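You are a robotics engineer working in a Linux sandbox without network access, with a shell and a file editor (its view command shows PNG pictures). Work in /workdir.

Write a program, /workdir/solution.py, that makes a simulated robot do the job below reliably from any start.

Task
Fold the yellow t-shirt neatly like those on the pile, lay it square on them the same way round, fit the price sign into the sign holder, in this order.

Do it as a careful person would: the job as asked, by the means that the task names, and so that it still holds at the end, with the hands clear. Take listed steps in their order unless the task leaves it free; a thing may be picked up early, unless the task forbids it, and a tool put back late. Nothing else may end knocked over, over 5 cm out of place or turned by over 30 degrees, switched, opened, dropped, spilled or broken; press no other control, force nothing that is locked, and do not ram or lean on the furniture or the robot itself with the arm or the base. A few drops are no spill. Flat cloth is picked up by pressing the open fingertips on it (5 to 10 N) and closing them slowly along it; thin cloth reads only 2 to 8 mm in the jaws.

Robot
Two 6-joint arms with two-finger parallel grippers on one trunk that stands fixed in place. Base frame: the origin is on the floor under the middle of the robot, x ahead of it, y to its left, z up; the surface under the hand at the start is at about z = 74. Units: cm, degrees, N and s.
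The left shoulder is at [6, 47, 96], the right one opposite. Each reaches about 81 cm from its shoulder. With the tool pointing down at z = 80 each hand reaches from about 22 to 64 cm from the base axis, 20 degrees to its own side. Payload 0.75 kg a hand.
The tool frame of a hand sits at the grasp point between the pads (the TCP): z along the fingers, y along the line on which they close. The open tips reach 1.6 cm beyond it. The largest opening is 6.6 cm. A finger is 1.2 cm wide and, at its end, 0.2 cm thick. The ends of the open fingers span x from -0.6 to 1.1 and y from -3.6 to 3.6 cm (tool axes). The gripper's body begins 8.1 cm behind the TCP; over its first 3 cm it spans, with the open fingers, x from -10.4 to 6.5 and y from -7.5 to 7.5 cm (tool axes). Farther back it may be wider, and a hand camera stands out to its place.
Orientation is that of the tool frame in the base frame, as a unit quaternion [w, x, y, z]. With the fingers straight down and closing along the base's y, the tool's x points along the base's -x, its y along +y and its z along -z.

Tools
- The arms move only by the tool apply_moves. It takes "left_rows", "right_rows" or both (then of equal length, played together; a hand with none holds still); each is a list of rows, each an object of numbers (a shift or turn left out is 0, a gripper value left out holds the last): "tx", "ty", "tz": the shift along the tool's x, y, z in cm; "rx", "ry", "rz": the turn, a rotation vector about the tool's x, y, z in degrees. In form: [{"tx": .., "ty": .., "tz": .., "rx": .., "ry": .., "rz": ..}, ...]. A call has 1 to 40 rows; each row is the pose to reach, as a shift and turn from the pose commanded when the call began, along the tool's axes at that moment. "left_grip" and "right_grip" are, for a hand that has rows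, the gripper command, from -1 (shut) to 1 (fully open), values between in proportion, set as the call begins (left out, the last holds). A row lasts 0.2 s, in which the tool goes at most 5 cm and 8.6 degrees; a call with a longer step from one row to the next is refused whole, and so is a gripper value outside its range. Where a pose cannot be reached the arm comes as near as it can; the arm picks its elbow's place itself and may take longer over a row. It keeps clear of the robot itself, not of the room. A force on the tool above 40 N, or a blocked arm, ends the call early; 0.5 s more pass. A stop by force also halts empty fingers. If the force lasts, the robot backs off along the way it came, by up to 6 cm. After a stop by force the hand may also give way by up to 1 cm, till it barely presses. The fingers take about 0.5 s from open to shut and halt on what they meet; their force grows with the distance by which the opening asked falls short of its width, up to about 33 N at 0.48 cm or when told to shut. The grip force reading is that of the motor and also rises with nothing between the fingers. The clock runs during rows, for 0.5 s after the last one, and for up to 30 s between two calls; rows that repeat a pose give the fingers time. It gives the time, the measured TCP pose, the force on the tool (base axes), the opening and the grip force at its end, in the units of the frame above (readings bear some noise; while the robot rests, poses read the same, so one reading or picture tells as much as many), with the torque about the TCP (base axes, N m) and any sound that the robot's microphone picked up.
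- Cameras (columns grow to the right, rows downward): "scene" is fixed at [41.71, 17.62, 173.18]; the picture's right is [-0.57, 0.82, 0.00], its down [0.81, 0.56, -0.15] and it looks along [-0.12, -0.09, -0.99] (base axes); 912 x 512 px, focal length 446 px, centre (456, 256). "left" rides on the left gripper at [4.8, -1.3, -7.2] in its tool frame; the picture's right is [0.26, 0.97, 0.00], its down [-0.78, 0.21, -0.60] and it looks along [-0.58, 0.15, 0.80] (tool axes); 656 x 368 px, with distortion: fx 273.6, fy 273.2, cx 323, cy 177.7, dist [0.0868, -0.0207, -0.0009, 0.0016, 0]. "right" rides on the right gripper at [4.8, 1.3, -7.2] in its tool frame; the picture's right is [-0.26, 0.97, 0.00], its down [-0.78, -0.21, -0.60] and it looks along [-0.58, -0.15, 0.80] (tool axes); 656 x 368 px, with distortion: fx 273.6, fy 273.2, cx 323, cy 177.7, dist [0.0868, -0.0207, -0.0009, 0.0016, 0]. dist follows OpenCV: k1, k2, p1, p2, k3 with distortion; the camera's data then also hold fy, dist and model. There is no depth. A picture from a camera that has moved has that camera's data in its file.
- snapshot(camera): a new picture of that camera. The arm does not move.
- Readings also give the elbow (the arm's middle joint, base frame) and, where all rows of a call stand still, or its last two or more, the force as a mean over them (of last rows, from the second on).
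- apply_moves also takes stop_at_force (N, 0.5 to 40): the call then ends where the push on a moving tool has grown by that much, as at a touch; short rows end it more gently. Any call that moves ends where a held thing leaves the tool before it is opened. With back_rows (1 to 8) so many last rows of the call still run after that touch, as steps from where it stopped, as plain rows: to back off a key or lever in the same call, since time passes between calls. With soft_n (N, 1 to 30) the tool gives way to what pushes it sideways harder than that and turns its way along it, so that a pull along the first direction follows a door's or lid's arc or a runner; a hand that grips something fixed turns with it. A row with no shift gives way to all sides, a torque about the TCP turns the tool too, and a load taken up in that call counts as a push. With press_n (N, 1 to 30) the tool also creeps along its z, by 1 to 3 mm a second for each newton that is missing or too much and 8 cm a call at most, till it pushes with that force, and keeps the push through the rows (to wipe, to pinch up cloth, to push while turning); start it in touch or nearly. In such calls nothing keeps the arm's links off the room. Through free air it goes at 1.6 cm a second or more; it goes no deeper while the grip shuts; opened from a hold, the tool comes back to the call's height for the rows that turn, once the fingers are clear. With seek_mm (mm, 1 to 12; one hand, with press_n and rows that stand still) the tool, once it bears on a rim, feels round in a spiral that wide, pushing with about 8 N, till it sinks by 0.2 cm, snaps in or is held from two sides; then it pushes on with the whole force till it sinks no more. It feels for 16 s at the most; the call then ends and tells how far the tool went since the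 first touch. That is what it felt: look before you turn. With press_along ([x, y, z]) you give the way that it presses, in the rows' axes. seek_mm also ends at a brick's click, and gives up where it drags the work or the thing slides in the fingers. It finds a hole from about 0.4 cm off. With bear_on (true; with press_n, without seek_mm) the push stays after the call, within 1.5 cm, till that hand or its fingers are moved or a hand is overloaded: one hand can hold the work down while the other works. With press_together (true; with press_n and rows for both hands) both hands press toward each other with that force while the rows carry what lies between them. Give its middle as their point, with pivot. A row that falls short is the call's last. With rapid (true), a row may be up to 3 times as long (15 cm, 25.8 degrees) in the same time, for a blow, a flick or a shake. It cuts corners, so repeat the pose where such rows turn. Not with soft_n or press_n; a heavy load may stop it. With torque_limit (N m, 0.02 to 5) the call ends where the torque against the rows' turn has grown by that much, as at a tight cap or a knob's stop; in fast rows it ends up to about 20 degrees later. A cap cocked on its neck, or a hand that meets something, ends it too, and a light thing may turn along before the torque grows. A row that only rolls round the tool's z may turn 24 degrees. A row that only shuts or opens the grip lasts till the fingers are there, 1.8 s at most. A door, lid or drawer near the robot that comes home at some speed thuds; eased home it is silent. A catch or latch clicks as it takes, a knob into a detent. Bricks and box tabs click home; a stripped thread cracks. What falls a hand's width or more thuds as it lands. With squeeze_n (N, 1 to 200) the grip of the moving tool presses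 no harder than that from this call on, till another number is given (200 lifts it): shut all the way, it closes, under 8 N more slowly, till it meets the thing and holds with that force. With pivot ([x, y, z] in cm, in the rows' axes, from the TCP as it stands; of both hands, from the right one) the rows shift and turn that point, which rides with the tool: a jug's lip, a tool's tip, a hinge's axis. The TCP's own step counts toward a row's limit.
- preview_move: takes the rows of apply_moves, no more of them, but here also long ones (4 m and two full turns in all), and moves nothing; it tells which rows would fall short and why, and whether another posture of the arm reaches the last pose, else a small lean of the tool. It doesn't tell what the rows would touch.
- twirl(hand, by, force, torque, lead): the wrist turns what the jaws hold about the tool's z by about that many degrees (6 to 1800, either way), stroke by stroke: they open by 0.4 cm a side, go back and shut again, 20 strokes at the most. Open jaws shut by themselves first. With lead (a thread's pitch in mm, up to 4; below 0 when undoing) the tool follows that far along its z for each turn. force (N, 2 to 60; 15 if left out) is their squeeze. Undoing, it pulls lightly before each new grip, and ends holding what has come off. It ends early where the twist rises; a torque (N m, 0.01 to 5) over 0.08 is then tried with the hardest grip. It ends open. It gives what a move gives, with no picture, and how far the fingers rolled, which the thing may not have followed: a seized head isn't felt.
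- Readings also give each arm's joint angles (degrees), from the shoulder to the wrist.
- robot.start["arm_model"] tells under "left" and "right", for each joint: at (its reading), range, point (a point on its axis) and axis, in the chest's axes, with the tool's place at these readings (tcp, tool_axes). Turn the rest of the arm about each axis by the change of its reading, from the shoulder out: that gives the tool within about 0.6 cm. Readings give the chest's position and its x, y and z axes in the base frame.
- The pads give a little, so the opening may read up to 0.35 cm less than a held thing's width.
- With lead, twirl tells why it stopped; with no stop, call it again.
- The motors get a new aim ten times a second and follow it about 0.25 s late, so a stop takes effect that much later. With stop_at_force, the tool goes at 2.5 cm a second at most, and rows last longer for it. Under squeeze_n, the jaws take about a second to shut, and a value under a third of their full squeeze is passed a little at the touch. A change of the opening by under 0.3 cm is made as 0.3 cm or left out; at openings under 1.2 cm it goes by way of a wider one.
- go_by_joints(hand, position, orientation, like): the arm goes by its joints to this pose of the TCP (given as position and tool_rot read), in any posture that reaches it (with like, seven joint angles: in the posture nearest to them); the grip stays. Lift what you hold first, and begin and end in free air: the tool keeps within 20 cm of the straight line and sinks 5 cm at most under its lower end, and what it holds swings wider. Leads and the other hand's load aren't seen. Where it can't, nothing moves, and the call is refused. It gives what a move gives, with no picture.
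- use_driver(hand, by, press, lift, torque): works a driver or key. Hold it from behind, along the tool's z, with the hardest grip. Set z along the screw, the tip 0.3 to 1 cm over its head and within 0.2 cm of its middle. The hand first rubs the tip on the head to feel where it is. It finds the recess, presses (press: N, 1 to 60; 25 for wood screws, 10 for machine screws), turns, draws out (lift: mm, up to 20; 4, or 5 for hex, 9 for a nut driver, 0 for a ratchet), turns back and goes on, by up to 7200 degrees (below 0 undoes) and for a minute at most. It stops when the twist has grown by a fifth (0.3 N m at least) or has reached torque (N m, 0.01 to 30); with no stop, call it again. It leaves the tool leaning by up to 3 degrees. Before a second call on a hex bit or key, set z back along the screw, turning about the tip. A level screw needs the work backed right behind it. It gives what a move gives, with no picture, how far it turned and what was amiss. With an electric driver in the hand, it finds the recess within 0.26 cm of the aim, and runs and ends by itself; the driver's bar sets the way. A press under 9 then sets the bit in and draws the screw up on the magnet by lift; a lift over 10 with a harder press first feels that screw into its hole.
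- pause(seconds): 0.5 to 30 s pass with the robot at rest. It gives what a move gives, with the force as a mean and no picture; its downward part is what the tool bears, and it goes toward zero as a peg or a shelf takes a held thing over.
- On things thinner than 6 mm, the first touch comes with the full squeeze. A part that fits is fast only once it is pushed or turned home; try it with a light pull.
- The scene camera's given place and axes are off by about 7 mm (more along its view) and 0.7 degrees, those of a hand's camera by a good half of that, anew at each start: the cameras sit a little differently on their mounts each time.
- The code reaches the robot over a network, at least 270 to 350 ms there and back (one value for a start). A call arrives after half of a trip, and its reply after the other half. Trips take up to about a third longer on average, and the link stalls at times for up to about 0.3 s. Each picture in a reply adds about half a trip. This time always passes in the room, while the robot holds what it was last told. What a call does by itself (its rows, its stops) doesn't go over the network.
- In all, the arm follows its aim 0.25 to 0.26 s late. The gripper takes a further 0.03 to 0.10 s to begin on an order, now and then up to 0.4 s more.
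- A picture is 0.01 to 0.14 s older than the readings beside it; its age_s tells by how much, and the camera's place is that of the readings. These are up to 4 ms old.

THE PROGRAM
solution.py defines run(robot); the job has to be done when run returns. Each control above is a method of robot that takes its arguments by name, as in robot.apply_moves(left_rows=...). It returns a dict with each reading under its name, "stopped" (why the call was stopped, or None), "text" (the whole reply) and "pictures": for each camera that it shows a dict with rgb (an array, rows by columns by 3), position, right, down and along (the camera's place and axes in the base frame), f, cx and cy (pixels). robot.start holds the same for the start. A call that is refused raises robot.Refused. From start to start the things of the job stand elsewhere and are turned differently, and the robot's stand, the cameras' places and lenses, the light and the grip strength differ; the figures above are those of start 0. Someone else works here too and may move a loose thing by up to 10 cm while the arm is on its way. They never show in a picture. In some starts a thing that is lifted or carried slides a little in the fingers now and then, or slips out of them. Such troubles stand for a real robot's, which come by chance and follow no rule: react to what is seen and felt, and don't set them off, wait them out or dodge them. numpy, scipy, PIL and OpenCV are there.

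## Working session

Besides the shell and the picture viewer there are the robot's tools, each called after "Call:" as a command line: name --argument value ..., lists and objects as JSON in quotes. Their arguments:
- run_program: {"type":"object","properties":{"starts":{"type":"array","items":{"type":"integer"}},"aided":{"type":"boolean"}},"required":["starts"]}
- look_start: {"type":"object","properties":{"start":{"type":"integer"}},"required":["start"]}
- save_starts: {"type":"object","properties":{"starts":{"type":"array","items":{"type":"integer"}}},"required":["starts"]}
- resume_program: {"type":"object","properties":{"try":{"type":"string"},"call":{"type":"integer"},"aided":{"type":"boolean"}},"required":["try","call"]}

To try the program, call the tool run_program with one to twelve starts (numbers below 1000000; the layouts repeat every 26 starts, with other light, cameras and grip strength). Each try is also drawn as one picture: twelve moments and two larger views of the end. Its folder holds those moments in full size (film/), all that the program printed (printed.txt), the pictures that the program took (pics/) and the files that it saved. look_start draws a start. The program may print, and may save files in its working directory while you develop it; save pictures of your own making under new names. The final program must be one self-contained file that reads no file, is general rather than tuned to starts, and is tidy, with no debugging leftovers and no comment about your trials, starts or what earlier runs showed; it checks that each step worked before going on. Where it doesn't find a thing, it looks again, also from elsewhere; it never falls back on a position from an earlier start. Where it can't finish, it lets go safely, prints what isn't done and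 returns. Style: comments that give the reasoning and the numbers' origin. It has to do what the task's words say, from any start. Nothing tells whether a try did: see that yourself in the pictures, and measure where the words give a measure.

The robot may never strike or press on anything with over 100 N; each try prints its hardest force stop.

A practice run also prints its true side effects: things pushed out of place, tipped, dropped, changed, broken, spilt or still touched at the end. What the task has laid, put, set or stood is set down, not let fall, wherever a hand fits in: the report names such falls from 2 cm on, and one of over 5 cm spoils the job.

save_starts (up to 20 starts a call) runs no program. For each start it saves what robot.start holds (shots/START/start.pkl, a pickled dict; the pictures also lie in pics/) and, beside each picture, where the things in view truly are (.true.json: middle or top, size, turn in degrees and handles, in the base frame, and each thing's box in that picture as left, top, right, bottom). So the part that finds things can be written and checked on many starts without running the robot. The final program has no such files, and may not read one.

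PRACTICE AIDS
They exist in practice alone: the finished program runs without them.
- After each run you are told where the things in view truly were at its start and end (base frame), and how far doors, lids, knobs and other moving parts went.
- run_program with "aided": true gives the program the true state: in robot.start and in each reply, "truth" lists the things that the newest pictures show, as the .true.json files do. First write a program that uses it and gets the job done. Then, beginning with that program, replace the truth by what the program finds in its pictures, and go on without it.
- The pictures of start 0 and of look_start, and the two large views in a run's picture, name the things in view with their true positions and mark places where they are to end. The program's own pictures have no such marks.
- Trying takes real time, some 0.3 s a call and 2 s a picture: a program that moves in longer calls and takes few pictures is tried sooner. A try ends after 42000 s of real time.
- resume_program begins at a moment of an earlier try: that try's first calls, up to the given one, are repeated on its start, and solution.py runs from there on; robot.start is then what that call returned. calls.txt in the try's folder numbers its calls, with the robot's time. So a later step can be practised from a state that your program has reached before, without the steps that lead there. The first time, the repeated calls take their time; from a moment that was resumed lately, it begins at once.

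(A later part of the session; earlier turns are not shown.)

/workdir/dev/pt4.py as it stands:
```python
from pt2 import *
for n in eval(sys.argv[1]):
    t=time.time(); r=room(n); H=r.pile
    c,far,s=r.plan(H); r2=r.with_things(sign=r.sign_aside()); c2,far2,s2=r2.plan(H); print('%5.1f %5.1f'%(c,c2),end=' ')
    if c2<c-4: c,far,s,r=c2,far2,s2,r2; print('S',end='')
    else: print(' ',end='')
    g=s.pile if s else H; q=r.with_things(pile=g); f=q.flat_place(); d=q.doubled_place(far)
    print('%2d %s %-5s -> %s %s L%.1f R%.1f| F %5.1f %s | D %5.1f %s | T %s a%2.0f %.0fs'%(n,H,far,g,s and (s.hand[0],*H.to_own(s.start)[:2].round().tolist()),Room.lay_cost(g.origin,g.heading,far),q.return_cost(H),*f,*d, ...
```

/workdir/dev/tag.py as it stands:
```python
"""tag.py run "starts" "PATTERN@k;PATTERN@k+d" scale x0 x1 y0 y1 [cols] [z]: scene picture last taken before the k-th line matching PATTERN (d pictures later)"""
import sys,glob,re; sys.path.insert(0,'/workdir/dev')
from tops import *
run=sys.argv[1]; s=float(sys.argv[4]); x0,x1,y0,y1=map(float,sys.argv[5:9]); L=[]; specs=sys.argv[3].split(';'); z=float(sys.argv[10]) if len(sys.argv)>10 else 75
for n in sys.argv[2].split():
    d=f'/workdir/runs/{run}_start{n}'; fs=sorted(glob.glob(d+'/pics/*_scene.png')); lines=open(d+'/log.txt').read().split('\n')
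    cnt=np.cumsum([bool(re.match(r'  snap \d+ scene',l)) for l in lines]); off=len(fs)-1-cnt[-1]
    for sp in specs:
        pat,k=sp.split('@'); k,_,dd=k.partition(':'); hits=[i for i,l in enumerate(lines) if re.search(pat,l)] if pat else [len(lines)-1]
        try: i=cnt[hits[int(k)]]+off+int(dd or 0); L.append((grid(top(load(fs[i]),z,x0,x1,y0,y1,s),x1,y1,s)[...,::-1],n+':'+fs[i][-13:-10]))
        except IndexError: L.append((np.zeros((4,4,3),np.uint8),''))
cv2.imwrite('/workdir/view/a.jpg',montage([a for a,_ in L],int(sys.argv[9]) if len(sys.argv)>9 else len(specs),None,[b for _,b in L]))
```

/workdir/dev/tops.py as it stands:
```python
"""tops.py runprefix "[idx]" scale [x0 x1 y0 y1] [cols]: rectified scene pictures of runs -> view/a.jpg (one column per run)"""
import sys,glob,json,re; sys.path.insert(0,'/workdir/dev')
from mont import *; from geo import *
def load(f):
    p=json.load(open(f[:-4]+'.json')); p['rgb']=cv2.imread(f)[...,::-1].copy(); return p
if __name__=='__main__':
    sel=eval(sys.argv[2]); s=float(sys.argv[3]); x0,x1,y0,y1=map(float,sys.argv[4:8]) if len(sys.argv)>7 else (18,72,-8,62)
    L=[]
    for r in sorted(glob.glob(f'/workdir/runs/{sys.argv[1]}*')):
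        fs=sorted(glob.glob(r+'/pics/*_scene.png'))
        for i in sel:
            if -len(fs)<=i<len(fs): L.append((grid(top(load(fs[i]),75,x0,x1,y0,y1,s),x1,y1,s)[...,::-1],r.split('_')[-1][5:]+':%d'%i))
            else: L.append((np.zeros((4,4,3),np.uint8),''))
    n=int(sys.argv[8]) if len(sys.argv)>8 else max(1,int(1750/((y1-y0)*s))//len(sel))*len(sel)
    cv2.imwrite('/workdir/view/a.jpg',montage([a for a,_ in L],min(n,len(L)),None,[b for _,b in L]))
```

```bash
cd /workdir; sed -n 700,790p runs/023_start19/solution.py; ls runs/016_start24 runs/016_start24/*|head -60; cat shots/26/pics/*scene*.true.json | head -c 3000
```

```text
        arms.play({hand: [arms.aimed[hand]] * 5}, **arms.pressing(hand, 5))
        origin = arms.aimed[hand][0] - touching(start, heading, tilt)[0]
        route = []
        for share in np.arange(1, 9) / 8:
            tip = Place(pile.origin + (goal.origin - pile.origin) * share, pile.heading + turn * share)(*spot)
            point, rotation = touching(tip, heading + turn * share, tilt)
            route.append((point + origin, rotation))
        arms.go(hand, *route, step=1, hold=2, **arms.pressing(hand, 5))
        arms.go(hand, leaned(hand, arms.aimed[hand][0] + UP * 7, arms.aimed[hand][1]))
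        self.picture(hand)  #DEV
        arms.park([hand])

    # ------------------------------------------------------------ the sign

    def sign_grip(self, place):
        """The tool's turn for a sign at that place: in its plane, tipped just enough for the holder."""
        tilt = next((tilt for tilt in range(0, 45, 5)
                     if posture("right", self.holder(0, 0, 84), aim(self.holder.heading, tilt))[0] > 1), 45)
        return aim(nearest_turn(place.heading, bearing("right", place.origin) + 30), tilt)

    def look_down(self, place):
        """The right hand's view of a place, from where its open fingers frame it."""
        turn = self.sign_grip(place)
        point = at(place.origin, 83.5) + 2 * unit(at(turn.apply([1, 0, 0]), 0))
        self.arms.go("right", leaned("right", point + UP * 3, turn), jaws=6.6)
        self.arms.settle("right", (point, turn), tries=1, step=2, hold=1)
        return self.hand_view("right")

    def refine(self, look, place):
        view = self.look_down(place)
        guesses = [Place(place(ahead, left), place.heading) for ahead in np.arange(-2, 2.1) for left in np.arange(-2, 2.1, 0.5)]
        found = fit(view, look, guesses, (0.6, 0.3, 0.15))
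        seen, contrast = look[0].match(view, found, 0.3)
        log('REFINE', place, found, seen, contrast)  #DEV
        return found if seen > 0.5 and contrast > 0.4 else None

    def pick_sign(self, sign):
        arms, turn = self.arms, self.sign_grip(sign)
        arms.settle("right", (sign(0, 0, 81.5), turn), tries=1, step=2, jaws=4)
        arms.settle("right", (arms.aimed["right"][0] - UP * 3.1, turn), tries=0, step=1.5)
        for _ in range(2):
            arms.go("right", (arms.aimed["right"][0] + 0.8 * (sign(0, 0, 78.4) - arms.pose("right")[0]), turn), hold=1)
        arms.set_jaws({"right": 0})
        if not 0.7 < arms.opening("right") < 1.6:
            raise Trouble("the sign is not between the fingers")
        point, turn = arms.pose("right")
        upright = aim(heading_of(turn.apply([0, 1, 0])) - 90)
        foot = sign(0, 0, TABLE) - point
        foot -= upright.apply([0, 1, 0]) * (foot @ upright.apply([0, 1, 0]))     # the jaws centre it
        return turn.inv().apply(foot), turn.inv() * upright

    def insert_sign(self, slot, foot, upright):
        """Lead the sign into the slot by one corner, which finds it from half a slot's width off."""
        arms = self.arms

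        def pose(ahead, left, z, lean):
            turn = Rot.from_rotvec(-lean * (10 * slot.left + 7 * slot.ahead), degrees=True) * aim(slot.heading) * upright.inv()
            return slot(ahead, left, z) - turn.apply(foot), turn

        point, turn = arms.aimed["right"]
        arms.go("right", (point + UP * 4.5, turn), step=2.5)
        arms.settle("right", pose(0.5, -0.6, HOLDER_TOP + 1.3, 1), tries=2, step=3)
        self.picture("right")  #DEV
        arms.play({"right": [arms.aimed["right"]] * 8}, **arms.pressing("right", 4))
        self.picture("right")  #DEV
        for ahead, left, lean in ((0.5, 0.7, 1), (-0.3, 0.4, 1), (0, 0, 0)):
            point, turn = pose(ahead, left, 0, lean)
            arms.go("right", (at(point, arms.aimed["right"][0][2]), turn), step=0.2, hold=4, **arms.pressing("right", 4))
            self.picture("right")  #DEV
        arms.play({"right": [arms.aimed["right"]] * 5}, **arms.pressing("right", 8))
        point, turn = arms.pose("right")
        return (point + turn.apply(foot))[2]

import time, pickle, sys
_F=open('log.txt','w'); _T0=time.time(); _N=[0]
def log(*a): print(*[np.round(x,2) if isinstance(x,(np.ndarray,float)) else x for x in a],file=_F,flush=True)
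Place.__repr__=lambda s:'(%.1f %.1f h%.1f)'%(s.origin[0],s.origin[1],s.heading)
def _note(s,hands):
    L=s.reply; f=sys._getframe(1)
    while isinstance(f.f_locals.get('self'),Arms) and f.f_code.co_name not in('park',): f=f.f_back
    extra=[l[:150] for l in L['text'].split('\n') if l and not l.startswith(('clock','left_','right_','chest','stops so far')) and 'joints allow' not in l]
    log(f"[{_N[0]} {f.f_code.co_name} t={L['clock']} w={time.time()-_T0:.0f}]",' | '.join(f"{h[0]} {np.round(L[h+'_position'],1)} e{np.round(s.lag(h),1)} F{np.round(L[h+'_ft_force']).astype(int)} o{L[h+'_opening']} g{L[h+'_grip_force']} q{np.round(L[h+'_joint angles'][3:]).astype(int)}" for h in hands),extra or '')
Arms.note=_note
_play=Arms.play
def play(self,rows,*a,**k):
    for h,p in rows.items():
        m=min(posture(h,*q)[0] for q in p)
        if m<0: log('   REACH',_N[0]+1,h,round(m,1))
    return _play(self,rows,*a,**k)
Arms.play=play
TRUTH={}
runs/016_start24/calls.txt
runs/016_start24/film.png
runs/016_start24/log.txt
runs/016_start24/printed.txt
runs/016_start24/solution.py

runs/016_start24:
calls.txt
film
film.png
log.txt
pics
printed.txt
solution.py

runs/016_start24/film:
00_0s.png
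01_12s.png
02_27s.png
03_43s.png
04_57s.png
05_63s.png
06_83s.png
07_91s.png
08_103s.png
09_116s.png
10_130s.png
11_131s.png

runs/016_start24/pics:
000_left.json
000_left.png
000_right.json
000_right.png
000_scene.json
000_scene.png
009_scene.json
009_scene.png
029_scene.json
029_scene.png
042_scene.json
042_scene.png
047_scene.json
047_scene.png
061_scene.json
061_scene.png
063_scene.json
063_scene.png
069_scene.json
069_scene.png
{"time_s": 0.0, "things": [{"name": "yellow t-shirt", "centre": [47.8, 38.2, 77.2], "corners": [[54.5, 27.4, 74.6], [53.1, 44.3, 79.8], [39.2, 46.8, 74.4], [39.1, 34.4, 75.3]], "top_z": 84.4, "own_corners": [[39.8, 35.8, 74.2], [46.5, 38.4, 74.2], [53.7, 28.5, 74.1], [41.3, 44.9, 74.1]], "lies_open": 0.19, "neck": [55.8, 36.6, 74.5], "box": [329, 119, 445, 209]}, {"name": "price sign", "centre": [32.0, -7.2, 76.5], "size": [5.0, 1.2, 5.0], "yaw": -63.0, "tilt": 0, "foot_top_z": [74.0, 79.0], "box": [530, 328, 559, 340]}, {"name": "sign holder", "top": [33.5, 1.0, 74.6], "size": [5.3, 1.5], "yaw": -90.0}, {"name": "folded yellow t-shirt", "centre": [50.3, 3.6, 77.1], "size": [18.9, 22.9, 2.1], "yaw": -86.0, "tilt": 0, "foot_top_z": [76.1, 78.2], "box": [480, 174, 596, 285]}, {"name": "folded yellow t-shirt", "centre": [50.3, 4.1, 75.0], "size": [18.9, 22.9, 2.1], "yaw": -89.0, "tilt": 0, "foot_top_z": [73.8, 76.2], "box": [474, 182, 535, 294]}, {"name": "lacquer tin", "centre": [41.0, -26.0, 77.1], "size": [6.2, 6.2, 6.2], "yaw": 0.0, "tilt": 0, "foot_top_z": [74.0, 80.2], "box": [633, 321, 675, 359]}, {"name": "lacquer tin", "centre": [42.0, -36.0, 77.1], "size": [6.2, 6.2, 6.2], "yaw": 0.0, "tilt": 0, "foot_top_z": [74.0, 80.2], "box": [683, 342, 726, 380]}]}
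```

```bash
cd /workdir; python3 dev/tag.py 028 "24 9 12" "^DOUBLED \(@0;^STATE laid@0:-1;^STATE laid@0" 6 20 82 -26 52 3; cd dev; timeout 500 python3 pt4.py "range(26)"
```

```text
 -0.0  -0.0   0 ( 50   4 h  4) left  -> ( 50   4 h  4) None L0.0 R0.0| F   2.3 ( 35  42 h-50) | D  -2.3 ( 28  27 h  0) | T [34. 17.] a50 5s
 -3.9  -4.7   1 ( 57  -2 h 14) right -> ( 57  -2 h 14) None L2.1 R0.0| F  -3.7 ( 39  39 h-50) | D  -2.3 ( 42  30 h-55) | T [41. 13.] a18 5s
 -1.1  -1.1   2 ( 56 -20 h  2) right -> ( 53 -10 h-12) ('r', -3.0, -2.0) L0.0 R1.5| F  -3.7 ( 40  31 h-75) | D  -5.2 ( 38  26 h-45) | T [37. 11.] a40 5s
  0.7   0.7   3 ( 55 -16 h 18) right -> ( 56  -7 h -7) ('r', -6.0, 5.0) L0.0 R1.5| F  -2.8 ( 39  31 h-60) | D  -5.1 ( 41  28 h-45) | T [41. 13.] a36 5s
 10.3  10.7   4 ( 66  12 h  4) left  -> ( 57   8 h  4) ('l', 0.0, 0.0) L0.2 R1.5| F   2.3 ( 36  42 h-50) | D   1.0 ( 37  26 h-15) | T [39. 16.] a43 5s
  3.2   2.9   5 ( 58   4 h  1) left  -> ( 57   7 h -4) ('l', -3.0, -2.0) L0.3 R0.0| F   0.6 ( 37  38 h-55) | D  -1.0 ( 36  22 h-10) | T [40. 13.] a38 5s
  1.9  -1.5   6 ( 58   2 h  0) right -> ( 54  -4 h  0) ('l', 0.0, 0.0) L0.0 R1.5| F  -2.4 ( 40  39 h-50) | D  -2.1 ( 42  30 h-55) | T [41. 13.] a32 5s
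 -6.7  -6.7   7 ( 60 -13 h-18) right -> ( 58 -10 h-23) ('r', -3.0, -2.0) L0.0 R0.0| F  -4.4 ( 38  27 h-45) | D  -5.6 ( 40  26 h-40) | T [41. 13.] a48 5s
 -2.9  -2.9   8 ( 50 -16 h 16) right -> ( 49  -8 h  6) ('r', -3.0, -0.0) L0.0 R1.5| F  -5.1 ( 39  33 h-65) | D  -5.0 ( 27  15 h  5) | T [37. 14.] a26 6s
 -3.9  -3.9   9 ( 60  -8 h  8) right -> ( 58  -6 h -1) ('r', -6.0, -5.0) L0.8 R0.0| F  -4.9 ( 41  36 h-50) | D  -3.9 ( 41  28 h-45) | T [41. 13.] a30 5s
  1.5  -1.1  10 ( 56  -2 h 22) right -> ( 54   0 h 13) ('r', -6.0, -5.0) L0.3 R0.0| F  -2.1 ( 43  39 h-55) | D  -0.6 ( 41  32 h-50) | T [40. 14.] a22 5s
 -6.5  -6.5  11 ( 58  -4 h  2) right -> ( 58  -4 h  2) None L0.3 R0.0| F  -4.1 ( 41  37 h-55) | D  -2.6 ( 43  30 h-60) | T [41. 13.] a28 5s
 -4.5  -4.5  12 ( 62  -4 h 19) right -> ( 56  -5 h  6) ('r', 0.0, -5.0) L0.6 R1.5| F  -6.6 ( 25  24 h  0) | D  -5.8 ( 28  19 h  0) | T [37. 14.] a24 5s
  8.3  -2.8 S13 ( 59   3 h-26) right -> ( 59  -7 h-22) ('r', -0.0, -3.0) L0.1 R1.5| F  -5.4 ( 40  33 h-45) | D  -5.0 ( 46  28 h-60) | T [41. 13.] a50 5s
 -3.6  -3.6  14 ( 59  -3 h -9) right -> ( 58  -4 h -9) ('r', 0.0, 0.0) L0.6 R0.0| F  -4.4 ( 41  36 h-55) | D  -2.1 ( 41  32 h-50) | T [41. 13.] a39 5s
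  7.2   5.1  15 ( 68   7 h-20) left  -> ( 58   9 h  0) ('l', -6.0, 5.0) L0.8 R1.5| F  -0.1 ( 38  39 h-55) | D  -2.0 ( 40  23 h-10) | T [41. 13.] a40 5s
 -7.1  -8.4  16 ( 56  -3 h -1) right -> ( 56  -3 h -1) None L0.0 R0.0| F  -3.3 ( 37  37 h-40) | D  -3.8 ( 37  32 h-50) | T [37. 13.] a33 6s
 30.4   5.5 S17 ( 66  -4 h -5) right -> ( 59  -9 h-11) ('r', -3.0, -5.0) L1.5 R1.5| F  -1.7 ( 42  37 h-50) | D  -1.9 ( 46  27 h-50) | T [45. 10.] a37 5s
 12.9  12.9  18 ( 66   7 h-19) left  -> ( 58   7 h -3) ('l', -3.0, 5.0) L1.4 R1.5| F   4.9 ( 42  38 h-60) | D  -1.0 ( 40  22 h-10) | T [43. 14.] a37 5s
 -2.3  -2.3  19 ( 57 -16 h  7) right -> ( 53  -9 h -5) ('r', -3.0, -2.0) L0.3 R1.5| F  -5.0 ( 25  21 h  0) | D  -5.0 ( 41  27 h-45) | T [41. 13.] a33 5s
 -1.6  -1.6  20 ( 65  -2 h 17) right -> ( 56  -3 h  7) ('r', -3.0, -2.0) L0.0 R1.5| F  -4.4 ( 40  34 h-65) | D  -4.6 ( 27  19 h  5) | T [37. 14.] a25 6s
 -3.2  -2.9  21 ( 57  -2 h-12) right -> ( 57  -5 h-12) ('r', 0.0, 0.0) L0.0 R0.0| F  -3.6 ( 40  38 h-55) | D  -2.2 ( 41  32 h-50) | T [41. 13.] a42 5s
 -4.4  -4.4  22 ( 61  -5 h -7) right -> ( 58  -5 h -7) ('r', 0.0, 0.0) L0.0 R0.0| F  -4.4 ( 41  36 h-55) | D  -2.6 ( 42  30 h-55) | T [41. 13.] a36 5s
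 11.2   6.9 S23 ( 66 -11 h  4) right -> ( 59  -5 h -3) ('r', -3.0, 0.0) L0.4 R1.5| F   0.6 ( 42  36 h-55) | D  -1.5 ( 46  29 h-55) | T [45. 11.] a32 5s
 -3.0  -3.0  24 ( 56   6 h  2) left  -> ( 56   6 h  2) None L0.6 R0.0| F  -1.0 ( 36  40 h-50) | D  -2.6 ( 39  24 h-20) | T [37. 13.] a44 5s
 10.0  10.0  25 ( 63  -2 h 25) right -> ( 58  -1 h 12) ('r', -6.0, -5.0) L3.3 R1.5| F  -1.4 ( 42  37 h-50) | D   0.7 ( 45  19 h-40) | T [45. 11.] a20 4s
```

View /workdir/view/a.jpg

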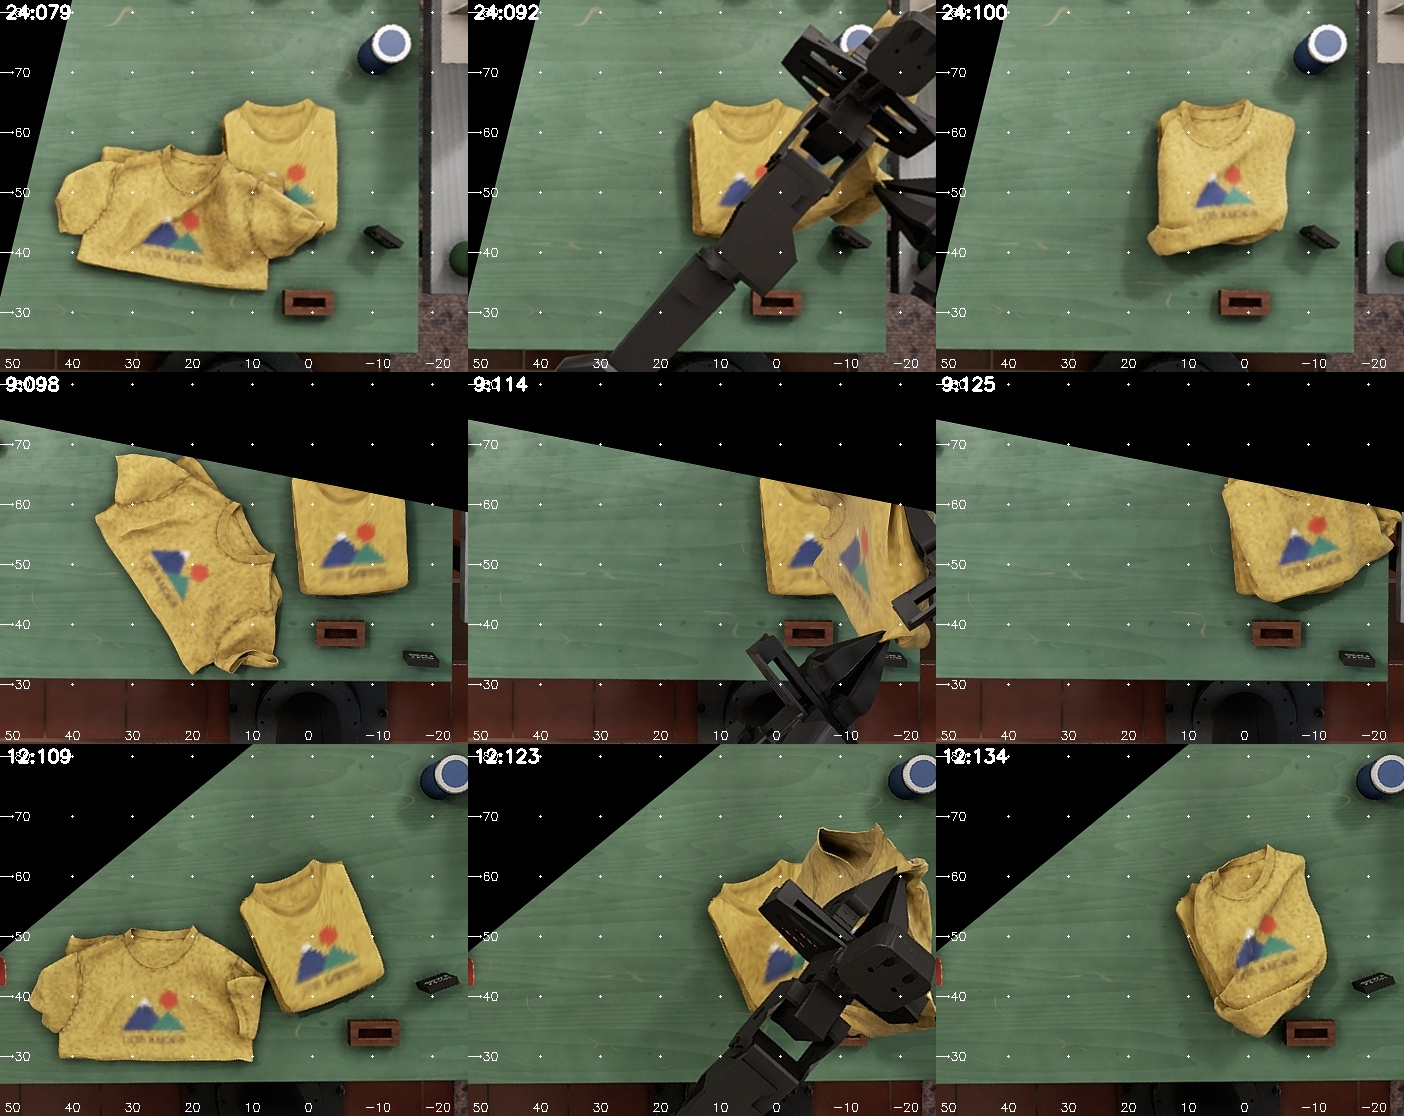

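View /workdir/runs/016_start24/film.png

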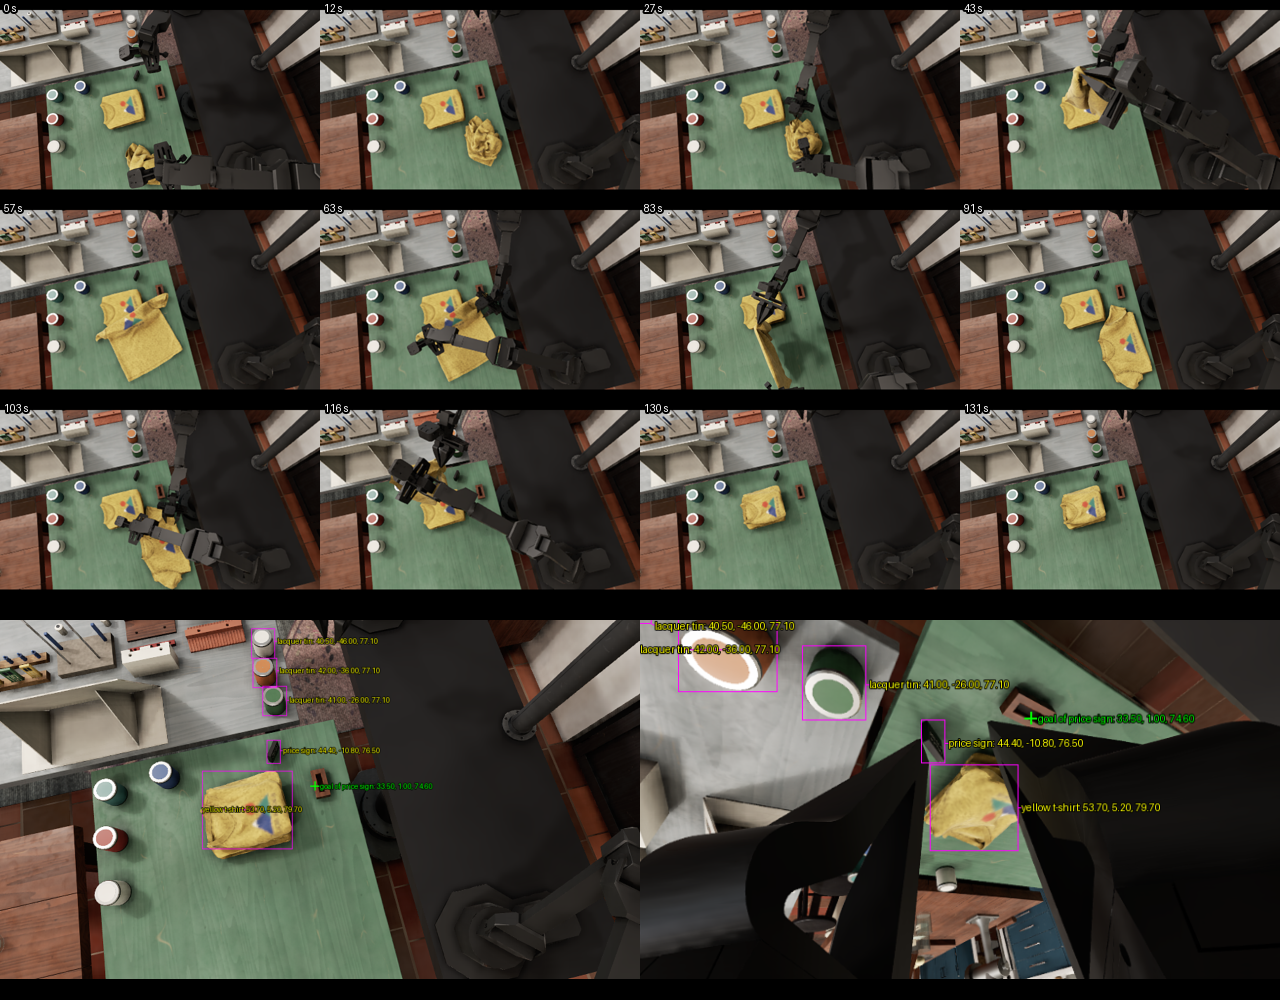

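```bash
cd /workdir; for n in 24 12 9; do echo == $n; awk '/^DOUBLED \(/{f=1} f' runs/028_start$n/log.txt | grep -v park | head -24 | cut -c1-330; done
```

```text
== 24
DOUBLED (36.2 22.6 h-10.0) (36.9 23.7 h-9.4) 22.45 0.44 -2.88 [1.   0.82 1.   0.41]
[64 hover t=154.3 w=1313] r [37.7 14.  91.8] e[-0.1 -0.5 -1.2] F[-3 -6 -1] o3.52 g0.0 q[36 -2 57  0] | l [52.9 12.4 92.1] e[-0.2  0.3 -0.9] F[-8  4 -2] o3.54 g0.1 q[35  0 90  0] 
  snap 65 scene ('own', [[59.3, 35.1, 74.8], [53.5, 5.9, 78.6], [46.5, 0.5, 78.4], [52.2, 39.9, 74.1]], [58.0, 19.6, 74.4], 80.4) ([55.8, 6.0], 2.0) ([55.7, 6.4], 0.0)
DISTURBED 0.0
[66 pinch t=156.9 w=1316] r [36.9 13.7 77.8] e[ 0.  -0.4 -0.6] F[0 0 2] o4.01 g0.0 q[ 46 -31  42  49] | l [52.9 12.3 82.2] e[-0.2  0.2 -0.3] F[ 2 -2  1] o4.05 g0.0 q[ 38   0  83 -14] 
[67 pinch t=158.3 w=1329] r [37. 14. 76.] e[ 0.1 -0.5 -0.4] F[-2 -7  6] o4.03 g0.0 q[ 44 -32  41  50] | l [53.  12.2 80.2] e[-0.3  0.4 -0.2] F[-8  6  7] o4.05 g0.0 q[ 38   0  82 -15] 
[68 pinch t=160.1 w=1367] r [37.  14.1 75.9] e[ 0.1 -0.3 -0.5] F[-2 -4  6] o4.03 g0.2 q[ 44 -32  41  50] 
[69 pinch t=166.0 w=1488] r [37.2 14.3 75.9] e[ 0.1  0.2 -0.1] F[ 0 -4  8] o0.41 g11.4 q[ 43 -32  41  50] 
[70 pinch t=167.8 w=1517] l [53.1 12.1 80.2] e[-0.2  0.3 -0.2] F[-2  1  8] o4.05 g0.0 q[ 38   0  82 -15] 
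[71 pinch t=173.6 w=1585] l [53.3 12.2 80.3] e[0.2 0.  0. ] F[-5  5  7] o0.41 g3.6 q[ 37   0  81 -15] 
[72 carry t=177.5 w=1619] r [ 38.4  17.3 112.8] e[ 0.5  0.8 -4.7] F[ 1  0 -3] o0.41 g10.5 q[37 -2 35  0] | l [ 53.8  13.7 113.5] e[ 0.4 -0.3 -3.1] F[-2  2 -2] o0.2 g33.0 q[38  1 81  0] 
[73 carry t=180.4 w=1639] r [ 46.8   2.3 113.7] e[ 0.3  0.7 -3.3] F[4 5 1] o0.39 g10.2 q[60 -2 39  0] | l [ 62.    1.7 116. ] e[ 0.  -0.  -1.6] F[-7  5 -2] o0.2 g32.8 q[36  0 32  0] 
  snap 74 scene ('own', [[55.1, 2.0, 83.4], [48.2, -0.7, 93.7], [60.5, -2.5, 105.9], [56.2, 2.9, 80.5]], [65.5, 0.2, 105.1], 117.0) ([55.8, 5.9], 2.0) ([55.7, 6.4], 0.0)
[75 carry t=186.8 w=1696] r [45.6 -2.7 80.4] e[-0.7 -0.3 -2.5] F[ 3  4 -1] o0.41 g11.0 q[101  -1 -20  -1] | l [61.9 -2.9 83.3] e[-0.3 -0.1 -0.7] F[ 2 -1  1] o0.2 g33.1 q[41  1 19  0] 
[76 release t=188.0 w=1709] l [61.9 -2.9 83.3] e[-0.2 -0.1 -0.7] F[ 2 -1  1] o2.52 g0.0 q[41  1 19  0] | r [45.5 -2.7 80.4] e[-0.7 -0.3 -2.5] F[ 2  2 -3] o2.5 g0.1 q[101  -1 -20  -1] 
[77 release t=189.5 w=1723] l [61.6 -2.6 88. ] e[-0.6  0.2 -5. ] F[-1  1 -1] o2.52 g0.0 q[38  0 29  0] | r [45.6 -2.9 88.5] e[-0.8 -0.3 -3.4] F[-1  0 -1] o2.5 g0.1 q[102   2  -8  -4] 
  snap 81 scene ('own', [[52.3, 4.4, 78.3], [47.8, 10.4, 79.5], [61.3, 2.8, 78.9], [54.4, 5.5, 79.1]], [64.6, 6.7, 78.3], 83.1)
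STATE laid {'name': 'yellow t-shirt', 'centre': [51.5, 7.1, 79.6], 'corners': [[63.2, -6.3, 77.3], [64.9, 11.7, 80.1], [41.6, 16.2, 79.5], [45.6, -3.8, 78.8]], 'top_z': 83.1, 'own_corners': [[52.3, 4.4, 78.3], [47.8, 10.4, 79.5], [61.3, 2.8, 78.9], [54.4, 5.5, 79.1]], 'lies_open': 0.31, 'neck': [64.6, 6.7, 78.3]}
   REL [ -2.79  -2.08  -7.05   4.1    6.13  -4.04  -0.65  -1.06   9.59  -0.27
   7.67 -13.21  10.09   4.71 -13.01  10.15  -9.82 -10.  ]
STACK (55.0 6.6 h2.3) (54.6 6.9 h-0.4)
END (55.0 6.6 h2.3) (55.0 6.6 h2.3)
== 12
DOUBLED (28.5 26.3 h0.0) (29.5 26.5 h-0.8) 22.46 0.07 -4.19 [1.   0.8  1.   0.67]
[89 hover t=205.8 w=1418] r [32.2 16.9 91.6] e[ 0.4 -0.2 -1.4] F[-4 -8 -1] o3.46 g0.0 q[34 -1 57  0] | l [46.6 17.5 92.2] e[-0.2  0.2 -0.8] F[-5  3 -1] o3.46 g0.1 q[69  3 79  0] 
  snap 90 scene ('own', [[49.7, 41.1, 74.2], [43.8, 14.4, 74.2], [42.8, 14.2, 77.4], [40.8, 45.7, 74.1]], [50.5, 25.8, 74.5], 77.5) ([50.1, 1.4], 22.0) ([49.8, 1.6], 19.0)
DISTURBED 0.0
[91 pinch t=208.6 w=1422] r [30.8 16.1 77.1] e[-0.  -0.4 -1.2] F[-1 -5  1] o3.95 g0.1 q[ 50 -47  40  71] | l [46.7 17.5 78.2] e[-0.2  0.1 -0.1] F[1 0 1] o3.95 g0.0 q[ 78   3  59 -32] 
[92 pinch t=210.1 w=1444] r [30.9 16.7 76.2] e[ 0.1 -0.3 -0. ] F[-2 -9  8] o3.95 g0.0 q[ 48 -48  40  71] | l [46.7 17.5 76.3] e[-0.3  0.2  0.1] F[-4  2  7] o3.95 g1.3 q[ 79   3  57 -32] 
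[93 pinch t=211.9 w=1473] r [30.9 16.8 76.2] e[ 0.1 -0.2 -0. ] F[-1 -6  8] o3.95 g0.2 q[ 48 -48  40  71] 
[94 pinch t=217.8 w=1549] r [31.  16.9 76.1] e[ 0.1  0.1 -0.1] F[ 0 -6  8] o0.23 g7.1 q[ 47 -49  40  72] 
[95 pinch t=219.6 w=1567] l [46.8 17.4 76.3] e[-0.2  0.2  0.1] F[-2  2  9] o3.99 g0.4 q[ 78   3  57 -32] 
[96 pinch t=225.4 w=1623] l [46.8 17.4 76.1] e[-0.1 -0.  -0.2] F[-4  3  6] o0.38 g7.4 q[ 78   3  57 -32] 
[97 carry t=227.5 w=1642] r [31.1 17.6 82.9] e[ -0.4  -1.6 -34.6] F[ 0  4 -4] o0.23 g6.9 q[ 70 -30   3  30] | l [46.4 18.7 83.9] e[ -0.5  -0.8 -32.1] F[ 4 -3 -2] o0.34 g7.0 q[94  3 45  0] ["right hand out of reach, approached as far as the arm can: row 5 (row 5: the arm can't take that pose from this posture; short by 0.4 cm and
[98 carry t=230.9 w=1669] r [ 31.7  19.2 117.1] e[-0.   0.  -0.4] F[ 1  0 -2] o0.23 g7.1 q[34  0 37 -1] | l [ 46.2  20.  117.3] e[-0.6  0.7  1.3] F[-5  3 -6] o0.34 g7.2 q[ 40   3 102   0] 
[99 carry t=234.6 w=1689] r [ 44.5  -5.8 117. ] e[0.3 0.1 0.6] F[3 4 2] o0.23 g7.0 q[81  2 33 -2] | l [ 58.2   1.  119. ] e[-0.4  0.8  1.6] F[-4  4 -2] o0.34 g6.7 q[39  2 36  0] 
  snap 100 scene ('own', [[49.2, -5.7, 81.2], [39.9, -2.2, 93.8], [58.2, -5.5, 106.3], [59.2, -0.2, 84.6]], [62.8, 0.7, 110.6], 120.7) ([50.1, 1.4], 22.0) ([49.8, 1.6], 19.0)
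[101 carry t=239.1 w=1719] r [39.5  5.8 97.2] e[-6.2 15.8 14.7] F[2 2 0] o0.23 g7.0 q[ 92  16   2 -16] | l [54.4 10.7 95.6] e[-5.6 14.9 11.7] F[-4  3  0] o0.34 g6.8 q[60  3 60  0] ["right hand out of reach, approached as far as the arm can: row 15 (row 15: the arm can't take that pose from this posture; short by 1.7 cm and 1.0 d
[102 carry t=240.1 w=1728] r [39.6  5.6 96.9] e[-6.2 15.6 14.4] F[2 2 0] o0.23 g7.3 q[ 92  18   1 -19] | l [54.5  9.8 94.8] e[-5.5 14.  10.8] F[-5  4  0] o0.34 g6.7 q[59  3 58  0] ["right hand out of reach, approached as far as the arm can: row 1 (row 1: the arm can't take that pose from this posture; short by 1.5 cm and 1.0 deg
[103 carry t=241.2 w=1734] r [39.8  5.4 96.6] e[-6.  15.3 14.1] F[2 2 0] o0.23 g7.3 q[ 93  18   1 -19] | l [54.9  8.6 93.6] e[-5.1 12.8  9.7] F[-5  3 -1] o0.34 g6.7 q[58  3 56  0] ["right hand out of reach, approached as far as the arm can: row 1 (row 1: the arm can't take that pose from this posture; short by 2.2 cm and 1.0 deg
[104 carry t=244.5 w=1758] r [45.8 -9.5 83.3] e[0.1 0.3 0.8] F[1 1 1] o0.23 g6.9 q[115  -2 -29   1] | l [60.9 -4.1 84.1] e[ 0.4 -0.3  0.1] F[-3  4  1] o0.34 g6.6 q[37  2 24  0] 
[105 release t=245.7 w=1768] l [60.9 -4.1 84.1] e[ 0.4 -0.3  0.1] F[-3  3  1] o2.43 g0.0 q[37  2 24  0] | r [45.9 -9.7 83.2] e[0.2 0.1 0.7] F[2 0 2] o2.51 g0.0 q[115  -1 -29   1] 
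[106 release t=247.2 w=1776] l [60.6 -4.1 89.5] e[ 0.3 -0.2 -3.5] F[-1  0 -2] o2.43 g0.0 q[31  2 35  0] | r [ 45.4 -10.1  89.9] e[-0.4 -0.3 -1.6] F[ 2  0 -3] o2.51 g0.0 q[116  -2 -16   2] 
  snap 110 scene ('own', [[49.6, -6.4, 78.8], [36.7, 3.9, 75.4], [53.8, 0.9, 79.7], [52.8, 0.3, 78.2]], [62.4, 2.6, 79.0], 83.6)
STATE laid {'name': 'yellow t-shirt', 'centre': [47.8, -0.3, 79.8], 'corners': [[40.0, -7.1, 79.2], [62.3, -7.6, 77.1], [59.4, 8.7, 79.4], [35.2, 3.5, 79.0]], 'top_z': 83.6, 'own_corners': [[49.6, -6.4, 78.8], [36.7, 3.9, 75.4], [53.8, 0.9, 79.7], [52.8, 0.3, 78.2]], 'lies_open': 0.32, 'neck': [62.4, 2.6, 79.0]}
   REL [ -3.82  -7.5  -11.95   6.87   2.8   -2.29   1.65  -2.47  11.41  -3.91
 -12.99  -4.57   7.52 -13.34  10.9    2.86 -13.49   7.06]
== 9
DOUBLED (43.2 29.4 h-55.0) (44.9 29.2 h-57.5) 22.48 -0.58 -4.83 [1.   0.81 0.98 0.58]
[80 hover t=191.2 w=1414] l [38.  22.8 92.6] e[-0.3  0.5 -0.4] F[-2  3  0] o3.45 g0.1 q[99  0 69  0] | r [46.7  8.5 91.8] e[-0.1 -0.5 -1.2] F[-6 -7 -1] o3.45 g0.1 q[39  2 54  0] 
  snap 81 scene ('own', [[68.5, 21.6, 75.3], [41.7, 7.6, 74.1], [33.5, 6.4, 76.0], [66.5, 31.1, 74.1]], [55.2, 10.9, 74.7], 78.0) ([56.5, -5.5], 5.0) ([56.6, -5.0], 2.0)
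DISTURBED 0.0
[82 pinch t=195.3 w=1420] l [38.3 23.  78.3] e[-0. -0.  0.] F[1 0 1] o3.95 g0.0 q[ 113   44   45 -119] | r [45.8  7.9 77. ] e[-0.1 -0.5 -1. ] F[-2 -2  1] o3.95 g0.0 q[ 49 -39  40  64] 
[83 pinch t=196.8 w=1438] l [38.2 23.  76.2] e[-0.2 -0.   0. ] F[0 1 4] o3.95 g0.2 q[ 113   46   43 -122] | r [46.1  8.6 75.9] e[ 0.2 -0.3  0. ] F[-4 -7  7] o3.95 g0.0 q[ 45 -39  40  64] 
[84 pinch t=198.7 w=1468] l [38.2 23.  76.1] e[-0.2 -0.1 -0.1] F[-4  1 10] o3.95 g0.1 q[ 113   47   43 -123] 
[85 pinch t=201.0 w=1503] l [38.4 22.9 76.2] e[ 0.2 -0.   0. ] F[ 2 -1  8] o0.42 g33.3 q[ 112   47   43 -123] 
[86 pinch t=202.9 w=1525] r [46.2  8.7 75.9] e[ 0.2 -0.3  0. ] F[-5 -7  8] o3.95 g0.1 q[ 45 -40  40  65] 
[87 pinch t=205.0 w=1552] r [45.9  9.  75.9] e[-0.2  0.3  0. ] F[-2 -1  7] o0.5 g19.5 q[ 44 -40  40  65] 
[88 carry t=207.9 w=1582] l [38.6 22.9 83.1] e[ -1.2  -0.2 -32.9] F[ 4 -2 -2] o0.4 g33.3 q[ 141  160   25 -174] | r [46.5  9.1 81.8] e[ -2.   -1.  -35.6] F[-1  0 -2] o0.42 g32.8 q[40 -1 46  5] ['left hand out of reach, approached as far as the arm can: row 10 (row 10: joint 6 at its end (1 is at the shoulder); short by 0.8 cm an
[89 carry t=209.5 w=1596] l [39.  22.8 84.4] e[ -0.7  -0.4 -31.6] F[ 4 -2 -2] o0.4 g33.4 q[ 141  158   25 -174] | r [47.6  9.4 86.3] e[ -0.9  -0.7 -31.2] F[-1  0 -3] o0.42 g33.2 q[38 -1 47  4] ['left hand out of reach, approached as far as the arm can: row 3 (row 3: joint 6 at its end (1 is at the shoulder); short by 0.7 cm and 
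[90 carry t=210.9 w=1605] l [39.4 23.  86.8] e[ -0.3  -0.1 -29.2] F[ 3 -2 -3] o0.4 g33.1 q[ 143  166   28 -175] | r [48.2  9.8 89.4] e[ -0.3  -0.2 -28.1] F[5 9 0] o0.42 g32.9 q[39  1 45  1] ['left hand out of reach, approached as far as the arm can: row 2 (row 2: joint 6 at its end (1 is at the shoulder); short by 0.6 cm and 3.0
[91 carry t=213.9 w=1626] l [ 39.5  23.2 113.3] e[-0.4 -0.1 -2.7] F[ 2 -2 -2] o0.4 g33.5 q[ 118  175  -25 -175] | r [ 48.8   9.8 116.6] e[ 0.1 -0.2 -0.9] F[-2  1 -4] o0.42 g33.0 q[40  3 32 -1] ['left hand out of reach, approached as far as the arm can: row 10 (row 10: joint 4, 6 at its end (1 is at the shoulder); short by 2.1 cm
[92 carry t=217.2 w=1654] l [ 47.6  -7.5 118.4] e[-0.5  3.5  0.8] F[ 2  5 -2] o0.42 g32.8 q[  51  175  -27 -175] | r [ 62.5 -10.4 120.5] e[-1.3  0.   3.2] F[-13  -4  -6] o0.42 g33.4 q[32  4 49 -1] ['left hand out of reach, approached as far as the arm can: row 12 (row 12: joint 4, 6 at its end (1 is at the shoulder); short by 2.
  snap 93 scene ('own', [[68.4, -11.3, 95.7], [62.3, -12.9, 118.2], [56.7, -14.0, 108.5], [63.4, -4.1, 88.2]], [67.3, -9.5, 113.4], 121.6) ([56.5, -5.5], 5.0) ([56.6, -5.0], 2.0)
[94 carry t=219.6 w=1687] l [ 48.5  -9.9 114.8] e[ 0.1  5.6 30.8] F[ 2  7 -4] o0.42 g32.8 q[  44  174  -30 -174] | r [ 63.7 -11.  114. ] e[-0.4  3.9 30.7] F[-13  -5  -2] o0.42 g33.0 q[36  2 52 -1] ['left hand out of reach, approached as far as the arm can: row 3 (row 3: joint 4, 6 at its end (1 is at the shoulder); short by 1.9 
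[95 carry t=220.9 w=1703] l [ 48.8  -9.2 112. ] e[ 0.4  6.2 28. ] F[11 -1 -2] o0.45 g33.0 q[  47  175  -31 -175] | r [ 64.   -8.5 110.8] e[-0.1  6.4 27.4] F[-16  -7   0] o0.42 g33.0 q[33  2 50 -1] ['left hand out of reach, approached as far as the arm can: row 2 (row 2: joint 4, 6 at its end (1 is at the shoulder); short by 2.1 
[96 carry t=222.4 w=1724] l [ 48.2  -6.7 107.9] e[-0.2  8.8 23.8] F[15 -2  1] o0.45 g32.8 q[  60  175  -28 -175] | r [ 63.5  -4.6 108.4] e[-0.7 10.4 25.1] F[-10  -3   2] o0.42 g32.9 q[37  2 42  0] ['left hand out of reach, approached as far as the arm can: row 3 (row 3: joint 4, 6 at its end (1 is at the shoulder); short by 2.0 
[97 carry t=227.4 w=1789] l [ 49.  -15.5  86.3] e[0.7 0.  2.3] F[ 6 10 -2] o0.45 g33.5 q[  44  174  -10 -174] | r [ 64.4 -14.4  83.1] e[ 0.3  0.5 -0.2] F[-11  -3   3] o0.42 g32.4 q[33  2 62  0] 
[98 release t=228.9 w=1804] l [ 45.6 -17.7  86.4] e[-2.7 -2.2  2.3] F[-3  5  1] o2.55 g0.1 q[  44  173  -10 -173] | r [ 64.8 -15.1  82.8] e[ 0.7 -0.3 -0.6] F[-7 -3  0] o2.52 g0.2 q[33  2 62  0] 
[99 release t=230.5 w=1808] l [ 45.4 -17.4  92.5] e[-3.  -1.9 -0.5] F[ 0  1 -2] o2.55 g0.0 q[  43  176  -19 -175] | r [ 64.4 -15.3  88.8] e[ 0.4 -0.5 -3.5] F[-2  1 -2] o2.52 g0.0 q[30  2 68  0] 
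  snap 103 scene ('own', [[64.3, 0.3, 78.3], [67.9, -14.8, 74.3], [58.2, -24.8, 74.5], [59.6, -4.6, 78.3]], [66.7, -6.5, 78.7], 82.2)
STATE laid {'name': 'yellow t-shirt', 'centre': [56.7, -8.7, 78.5], 'corners': [[53.2, -23.5, 75.1], [68.6, -15.5, 76.2], [63.2, 4.7, 79.6], [45.0, -1.5, 79.4]], 'top_z': 82.2, 'own_corners': [[64.3, 0.3, 78.3], [67.9, -14.8, 74.3], [58.2, -24.8, 74.5], [59.6, -4.6, 78.3]], 'lies_open': 0.34, 'neck': [66.7, -6.5, 78.7]}
```

```bash
cd /workdir; for n in 2 9 12 14 5 19 22 4; do echo == $n; grep -E "^(SURVEY|PLAN|PILE|PUSH|STACK|END)| drag t" runs/028_start$n/log.txt | sed 's/array//g; s/np.float64//g' | cut -c1-215 | awk '!/drag/ || ++k%5==3 || k%5==4'; done
```

```text
== 2
SURVEY (33.6 -19.2 h88.6) (37.6 -30.8 h105.6) (54.9 -19.5 h-0.4) edge 24.75
PLAN -5.36 right Stroke(hand='right', start=([ 51.8754494 , -24.52195347,   0.        ]), shift=([-6. ,  7.5,  0. ]), heading=(26.103923739511174), pile=(50.3 -13.2 h-17.9))
[33 drag t=69.7 w=494] r [ 51.7 -24.4  79.4] e[-0.2  0.1 -0.8] F[-4 -1 10] o6.6 g0.0 q[87  1 46 -8] 
[34 drag t=73.1 w=499] r [ 45.9 -16.9  79.5] e[ 0.8 -0.7  0.1] F[ 5 -2 10] o6.54 g0.1 q[90 -2 44  8] 
PILE want (50.3 -13.2 h-17.9) got (49.0 -12.5 h-2.9) 2.54
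PLAN -9.08 right None
== 9
SURVEY (38.8 -4.0 h88.4) (35.1 -17.0 h85.2) (59.8 -8.0 h7.5) edge 30.25
PLAN -4.22 right Stroke(hand='right', start=([ 54.49726402, -13.71078648,   0.        ]), shift=([-3.,  3.,  0.]), heading=(34.46625926014326), pile=(57.6 -5.9 h-1.7))
[38 drag t=76.8 w=497] r [ 54.6 -14.   79.4] e[-0.2  0.1 -0.8] F[-2 -1  8] o6.6 g0.0 q[58  2 60 -3] 
[39 drag t=79.1 w=501] r [ 52.  -11.2  79.3] e[ 1.  -0.8 -0.1] F[ 8  1 10] o6.53 g0.0 q[61  1 58  3] 
PILE want (57.6 -5.9 h-1.7) got (56.5 -5.5 h4.0) 0.84
STACK (56.5 -5.5 h4.0) None
PUSH Stroke(hand='left', start=([46.9211488 ,  3.10279717,  0.        ]), shift=([ 2.23389709, -3.31808737, -0.        ]), heading=(-51.04965099087555), pile=(59.3 -8.2 h7.5))
== 12
SURVEY (34.1 -8.8 h88.6) (42.5 -18.1 h108.4) (62.6 -2.1 h22.9) edge 25.25
PLAN -3.78 right Stroke(hand='right', start=([61.77802932, -7.83533715,  0.        ]), shift=([-7.5,  0. ,  0. ]), heading=(35.07469409475898), pile=(56.4 -2.4 h9.2))
[37 drag t=72.6 w=458] r [61.4 -8.2 79.4] e[ 0.1  0.  -0.8] F[-2 -1  8] o6.57 g0.1 q[36  0 54 -3] 
[38 drag t=75.5 w=464] r [54.1 -8.7 79.2] e[ 1.2 -0.5 -0.2] F[10  4 10] o6.61 g0.0 q[70 -3 35  3] 
PILE want (56.4 -2.4 h9.2) got (54.7 -2.6 h21.3) 7.81
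PLAN -2.52 left Stroke(hand='right', start=([54.71436045, -2.6084607 ,  0.        ]), shift=([-4.5,  4.5,  0. ]), heading=(42.341718763460094), pile=(50.2 1.9 h21.3))
[47 drag t=94.0 w=488] r [54.5 -3.  79.3] e[-0.  -0.2 -0.9] F[-9 -8  9] o6.61 g0.1 q[38  0 59 -4] 
[48 drag t=96.6 w=493] r [50.6  1.3 79.2] e[ 1.3 -0.8 -0.1] F[ 0 -6  9] o6.57 g0.1 q[40 -3 57  4] 
PILE want (50.2 1.9 h21.3) got (50.3 2.0 h21.9) 0.0
STACK (50.3 2.0 h21.9) None
PUSH Stroke(hand='left', start=([37.34743593,  4.2998912 ,  0.        ]), shift=([11.87969126, -1.69497362, -0.        ]), heading=(-13.120057562194255), pile=(62.2 -0.1 h20.1))
PUSH Stroke(hand='left', start=([37.74149885,  5.25924343,  0.        ]), shift=([11.82134073, -2.06298412, -0.        ]), heading=(-14.899199852542239), pile=(62.4 0.1 h18.3))
== 14
SURVEY (38.7 -4.2 h89.6) (39.3 -18.8 h63.8) (59.2 -2.3 h-10.4) edge 29.25
PLAN -3.76 right Stroke(hand='left', start=([56.65127487,  0.71712182,  0.        ]), shift=([-3. , -1.5,  0. ]), heading=(-42.41967662718541), pile=(56.4 -3.6 h-5.8))
[44 drag t=86.5 w=609] l [55.6  1.  79.5] e[-0.1  0.  -0.6] F[-6  2  9] o6.59 g0.0 q[41  0 49 -2] 
[45 drag t=88.5 w=613] l [53.2 -0.  79.4] e[ 1.4  0.9 -0.1] F[ 8 -3 10] o6.6 g0.0 q[49 -3 44  3] 
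PILE want (56.4 -3.6 h-5.8) got (55.8 -3.3 h-9.1) 0.0
== 5
SURVEY (39.0 1.0 h91.0) (45.7 -10.8 h57.9) (58.1 4.4 h-0.0) edge 30.0
PLAN 2.27 left Stroke(hand='left', start=([55.09324398,  1.92059907,  0.        ]), shift=([-1.5,  3. ,  0. ]), heading=(-42.5594063846206), pile=(56.8 7.2 h-4.6))
[47 drag t=86.1 w=754] l [54.5  2.4 79.5] e[ 0.   0.2 -0.7] F[-5  4  9] o6.58 g0.1 q[43  0 54  1] 
[48 drag t=88.1 w=790] l [52.5  5.3 79.4] e[-0.1 -1.  -0.1] F[ 7 -9 10] o6.58 g0.0 q[63  0 42  0] 
PILE want (56.8 7.2 h-4.6) got (55.7 7.8 h-0.3) 0.0
== 19
SURVEY (38.1 -13.7 h88.6) (34.5 -15.3 h114.8) (57.0 -15.7 h7.6) edge 29.75
PLAN -1.72 right Stroke(hand='right', start=([ 54.3530798 , -18.55380275,   0.        ]), shift=([-4.5,  7.5,  0. ]), heading=(30.46836993691093), pile=(53.0 -8.8 h-4.4))
[33 drag t=68.2 w=427] r [ 54.5 -18.5  79.5] e[-0.1 -0.  -0.7] F[-4 -3  8] o6.58 g0.0 q[69  4 55 -6] 
[34 drag t=71.2 w=434] r [ 50.3 -10.8  79.5] e[ 0.8 -0.6  0. ] F[-1 -7  8] o6.5 g0.0 q[67  1 55  6] 
PILE want (53.0 -8.8 h-4.4) got (52.2 -8.4 h3.2) 0.88
STACK (52.2 -8.4 h3.2) (51.7 -8.6 h3.0)
PUSH Stroke(hand='left', start=([47.20144909,  0.52391334,  0.        ]), shift=([ 3.14569263, -7.35558413, -0.        ]), heading=(-51.8455186082104), pile=(55.9 -15.4 h6.8))
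PUSH Stroke(hand='left', start=([45.21617264,  0.2240454 ,  0.        ]), shift=([ 3.92787689, -9.19629182, -0.        ]), heading=(-51.87193088089087), pile=(57.1 -16.6 h13.1))
PILE want (57.1 -16.6 h13.1) got (56.4 -15.0 h35.6) home (57.0 -15.7 h7.6)
== 22
SURVEY (39.2 -4.1 h89.7) (35.5 -16.6 h78.0) (61.5 -5.4 h-6.3) edge 30.5
PLAN -4.22 right Stroke(hand='right', start=([61.49729777, -5.39954767,  0.        ]), shift=([-3.,  0.,  0.]), heading=(36.855014220048176), pile=(58.5 -5.4 h-6.3))
[33 drag t=64.7 w=386] r [61.  -5.5 79.2] e[ 0.1 -0.3 -0.9] F[-4 -3  7] o6.58 g0.0 q[38 -1 48 -1] 
[34 drag t=66.5 w=390] r [58.  -5.7 79.1] e[ 0.9 -0.3 -0.1] F[10  5  8] o6.58 g0.1 q[55 -3 37  2] 
PILE want (58.5 -5.4 h-6.3) got (58.0 -5.7 h-6.3) 0.0
STACK (58.0 -5.7 h-6.3) (57.3 -5.4 h-8.3)
END (58.0 -5.7 h-6.3) (61.5 -5.4 h-6.3)
== 4
SURVEY (38.6 6.5 h90.0) (39.7 -7.2 h106.1) (65.7 12.1 h3.5) edge 30.0
```

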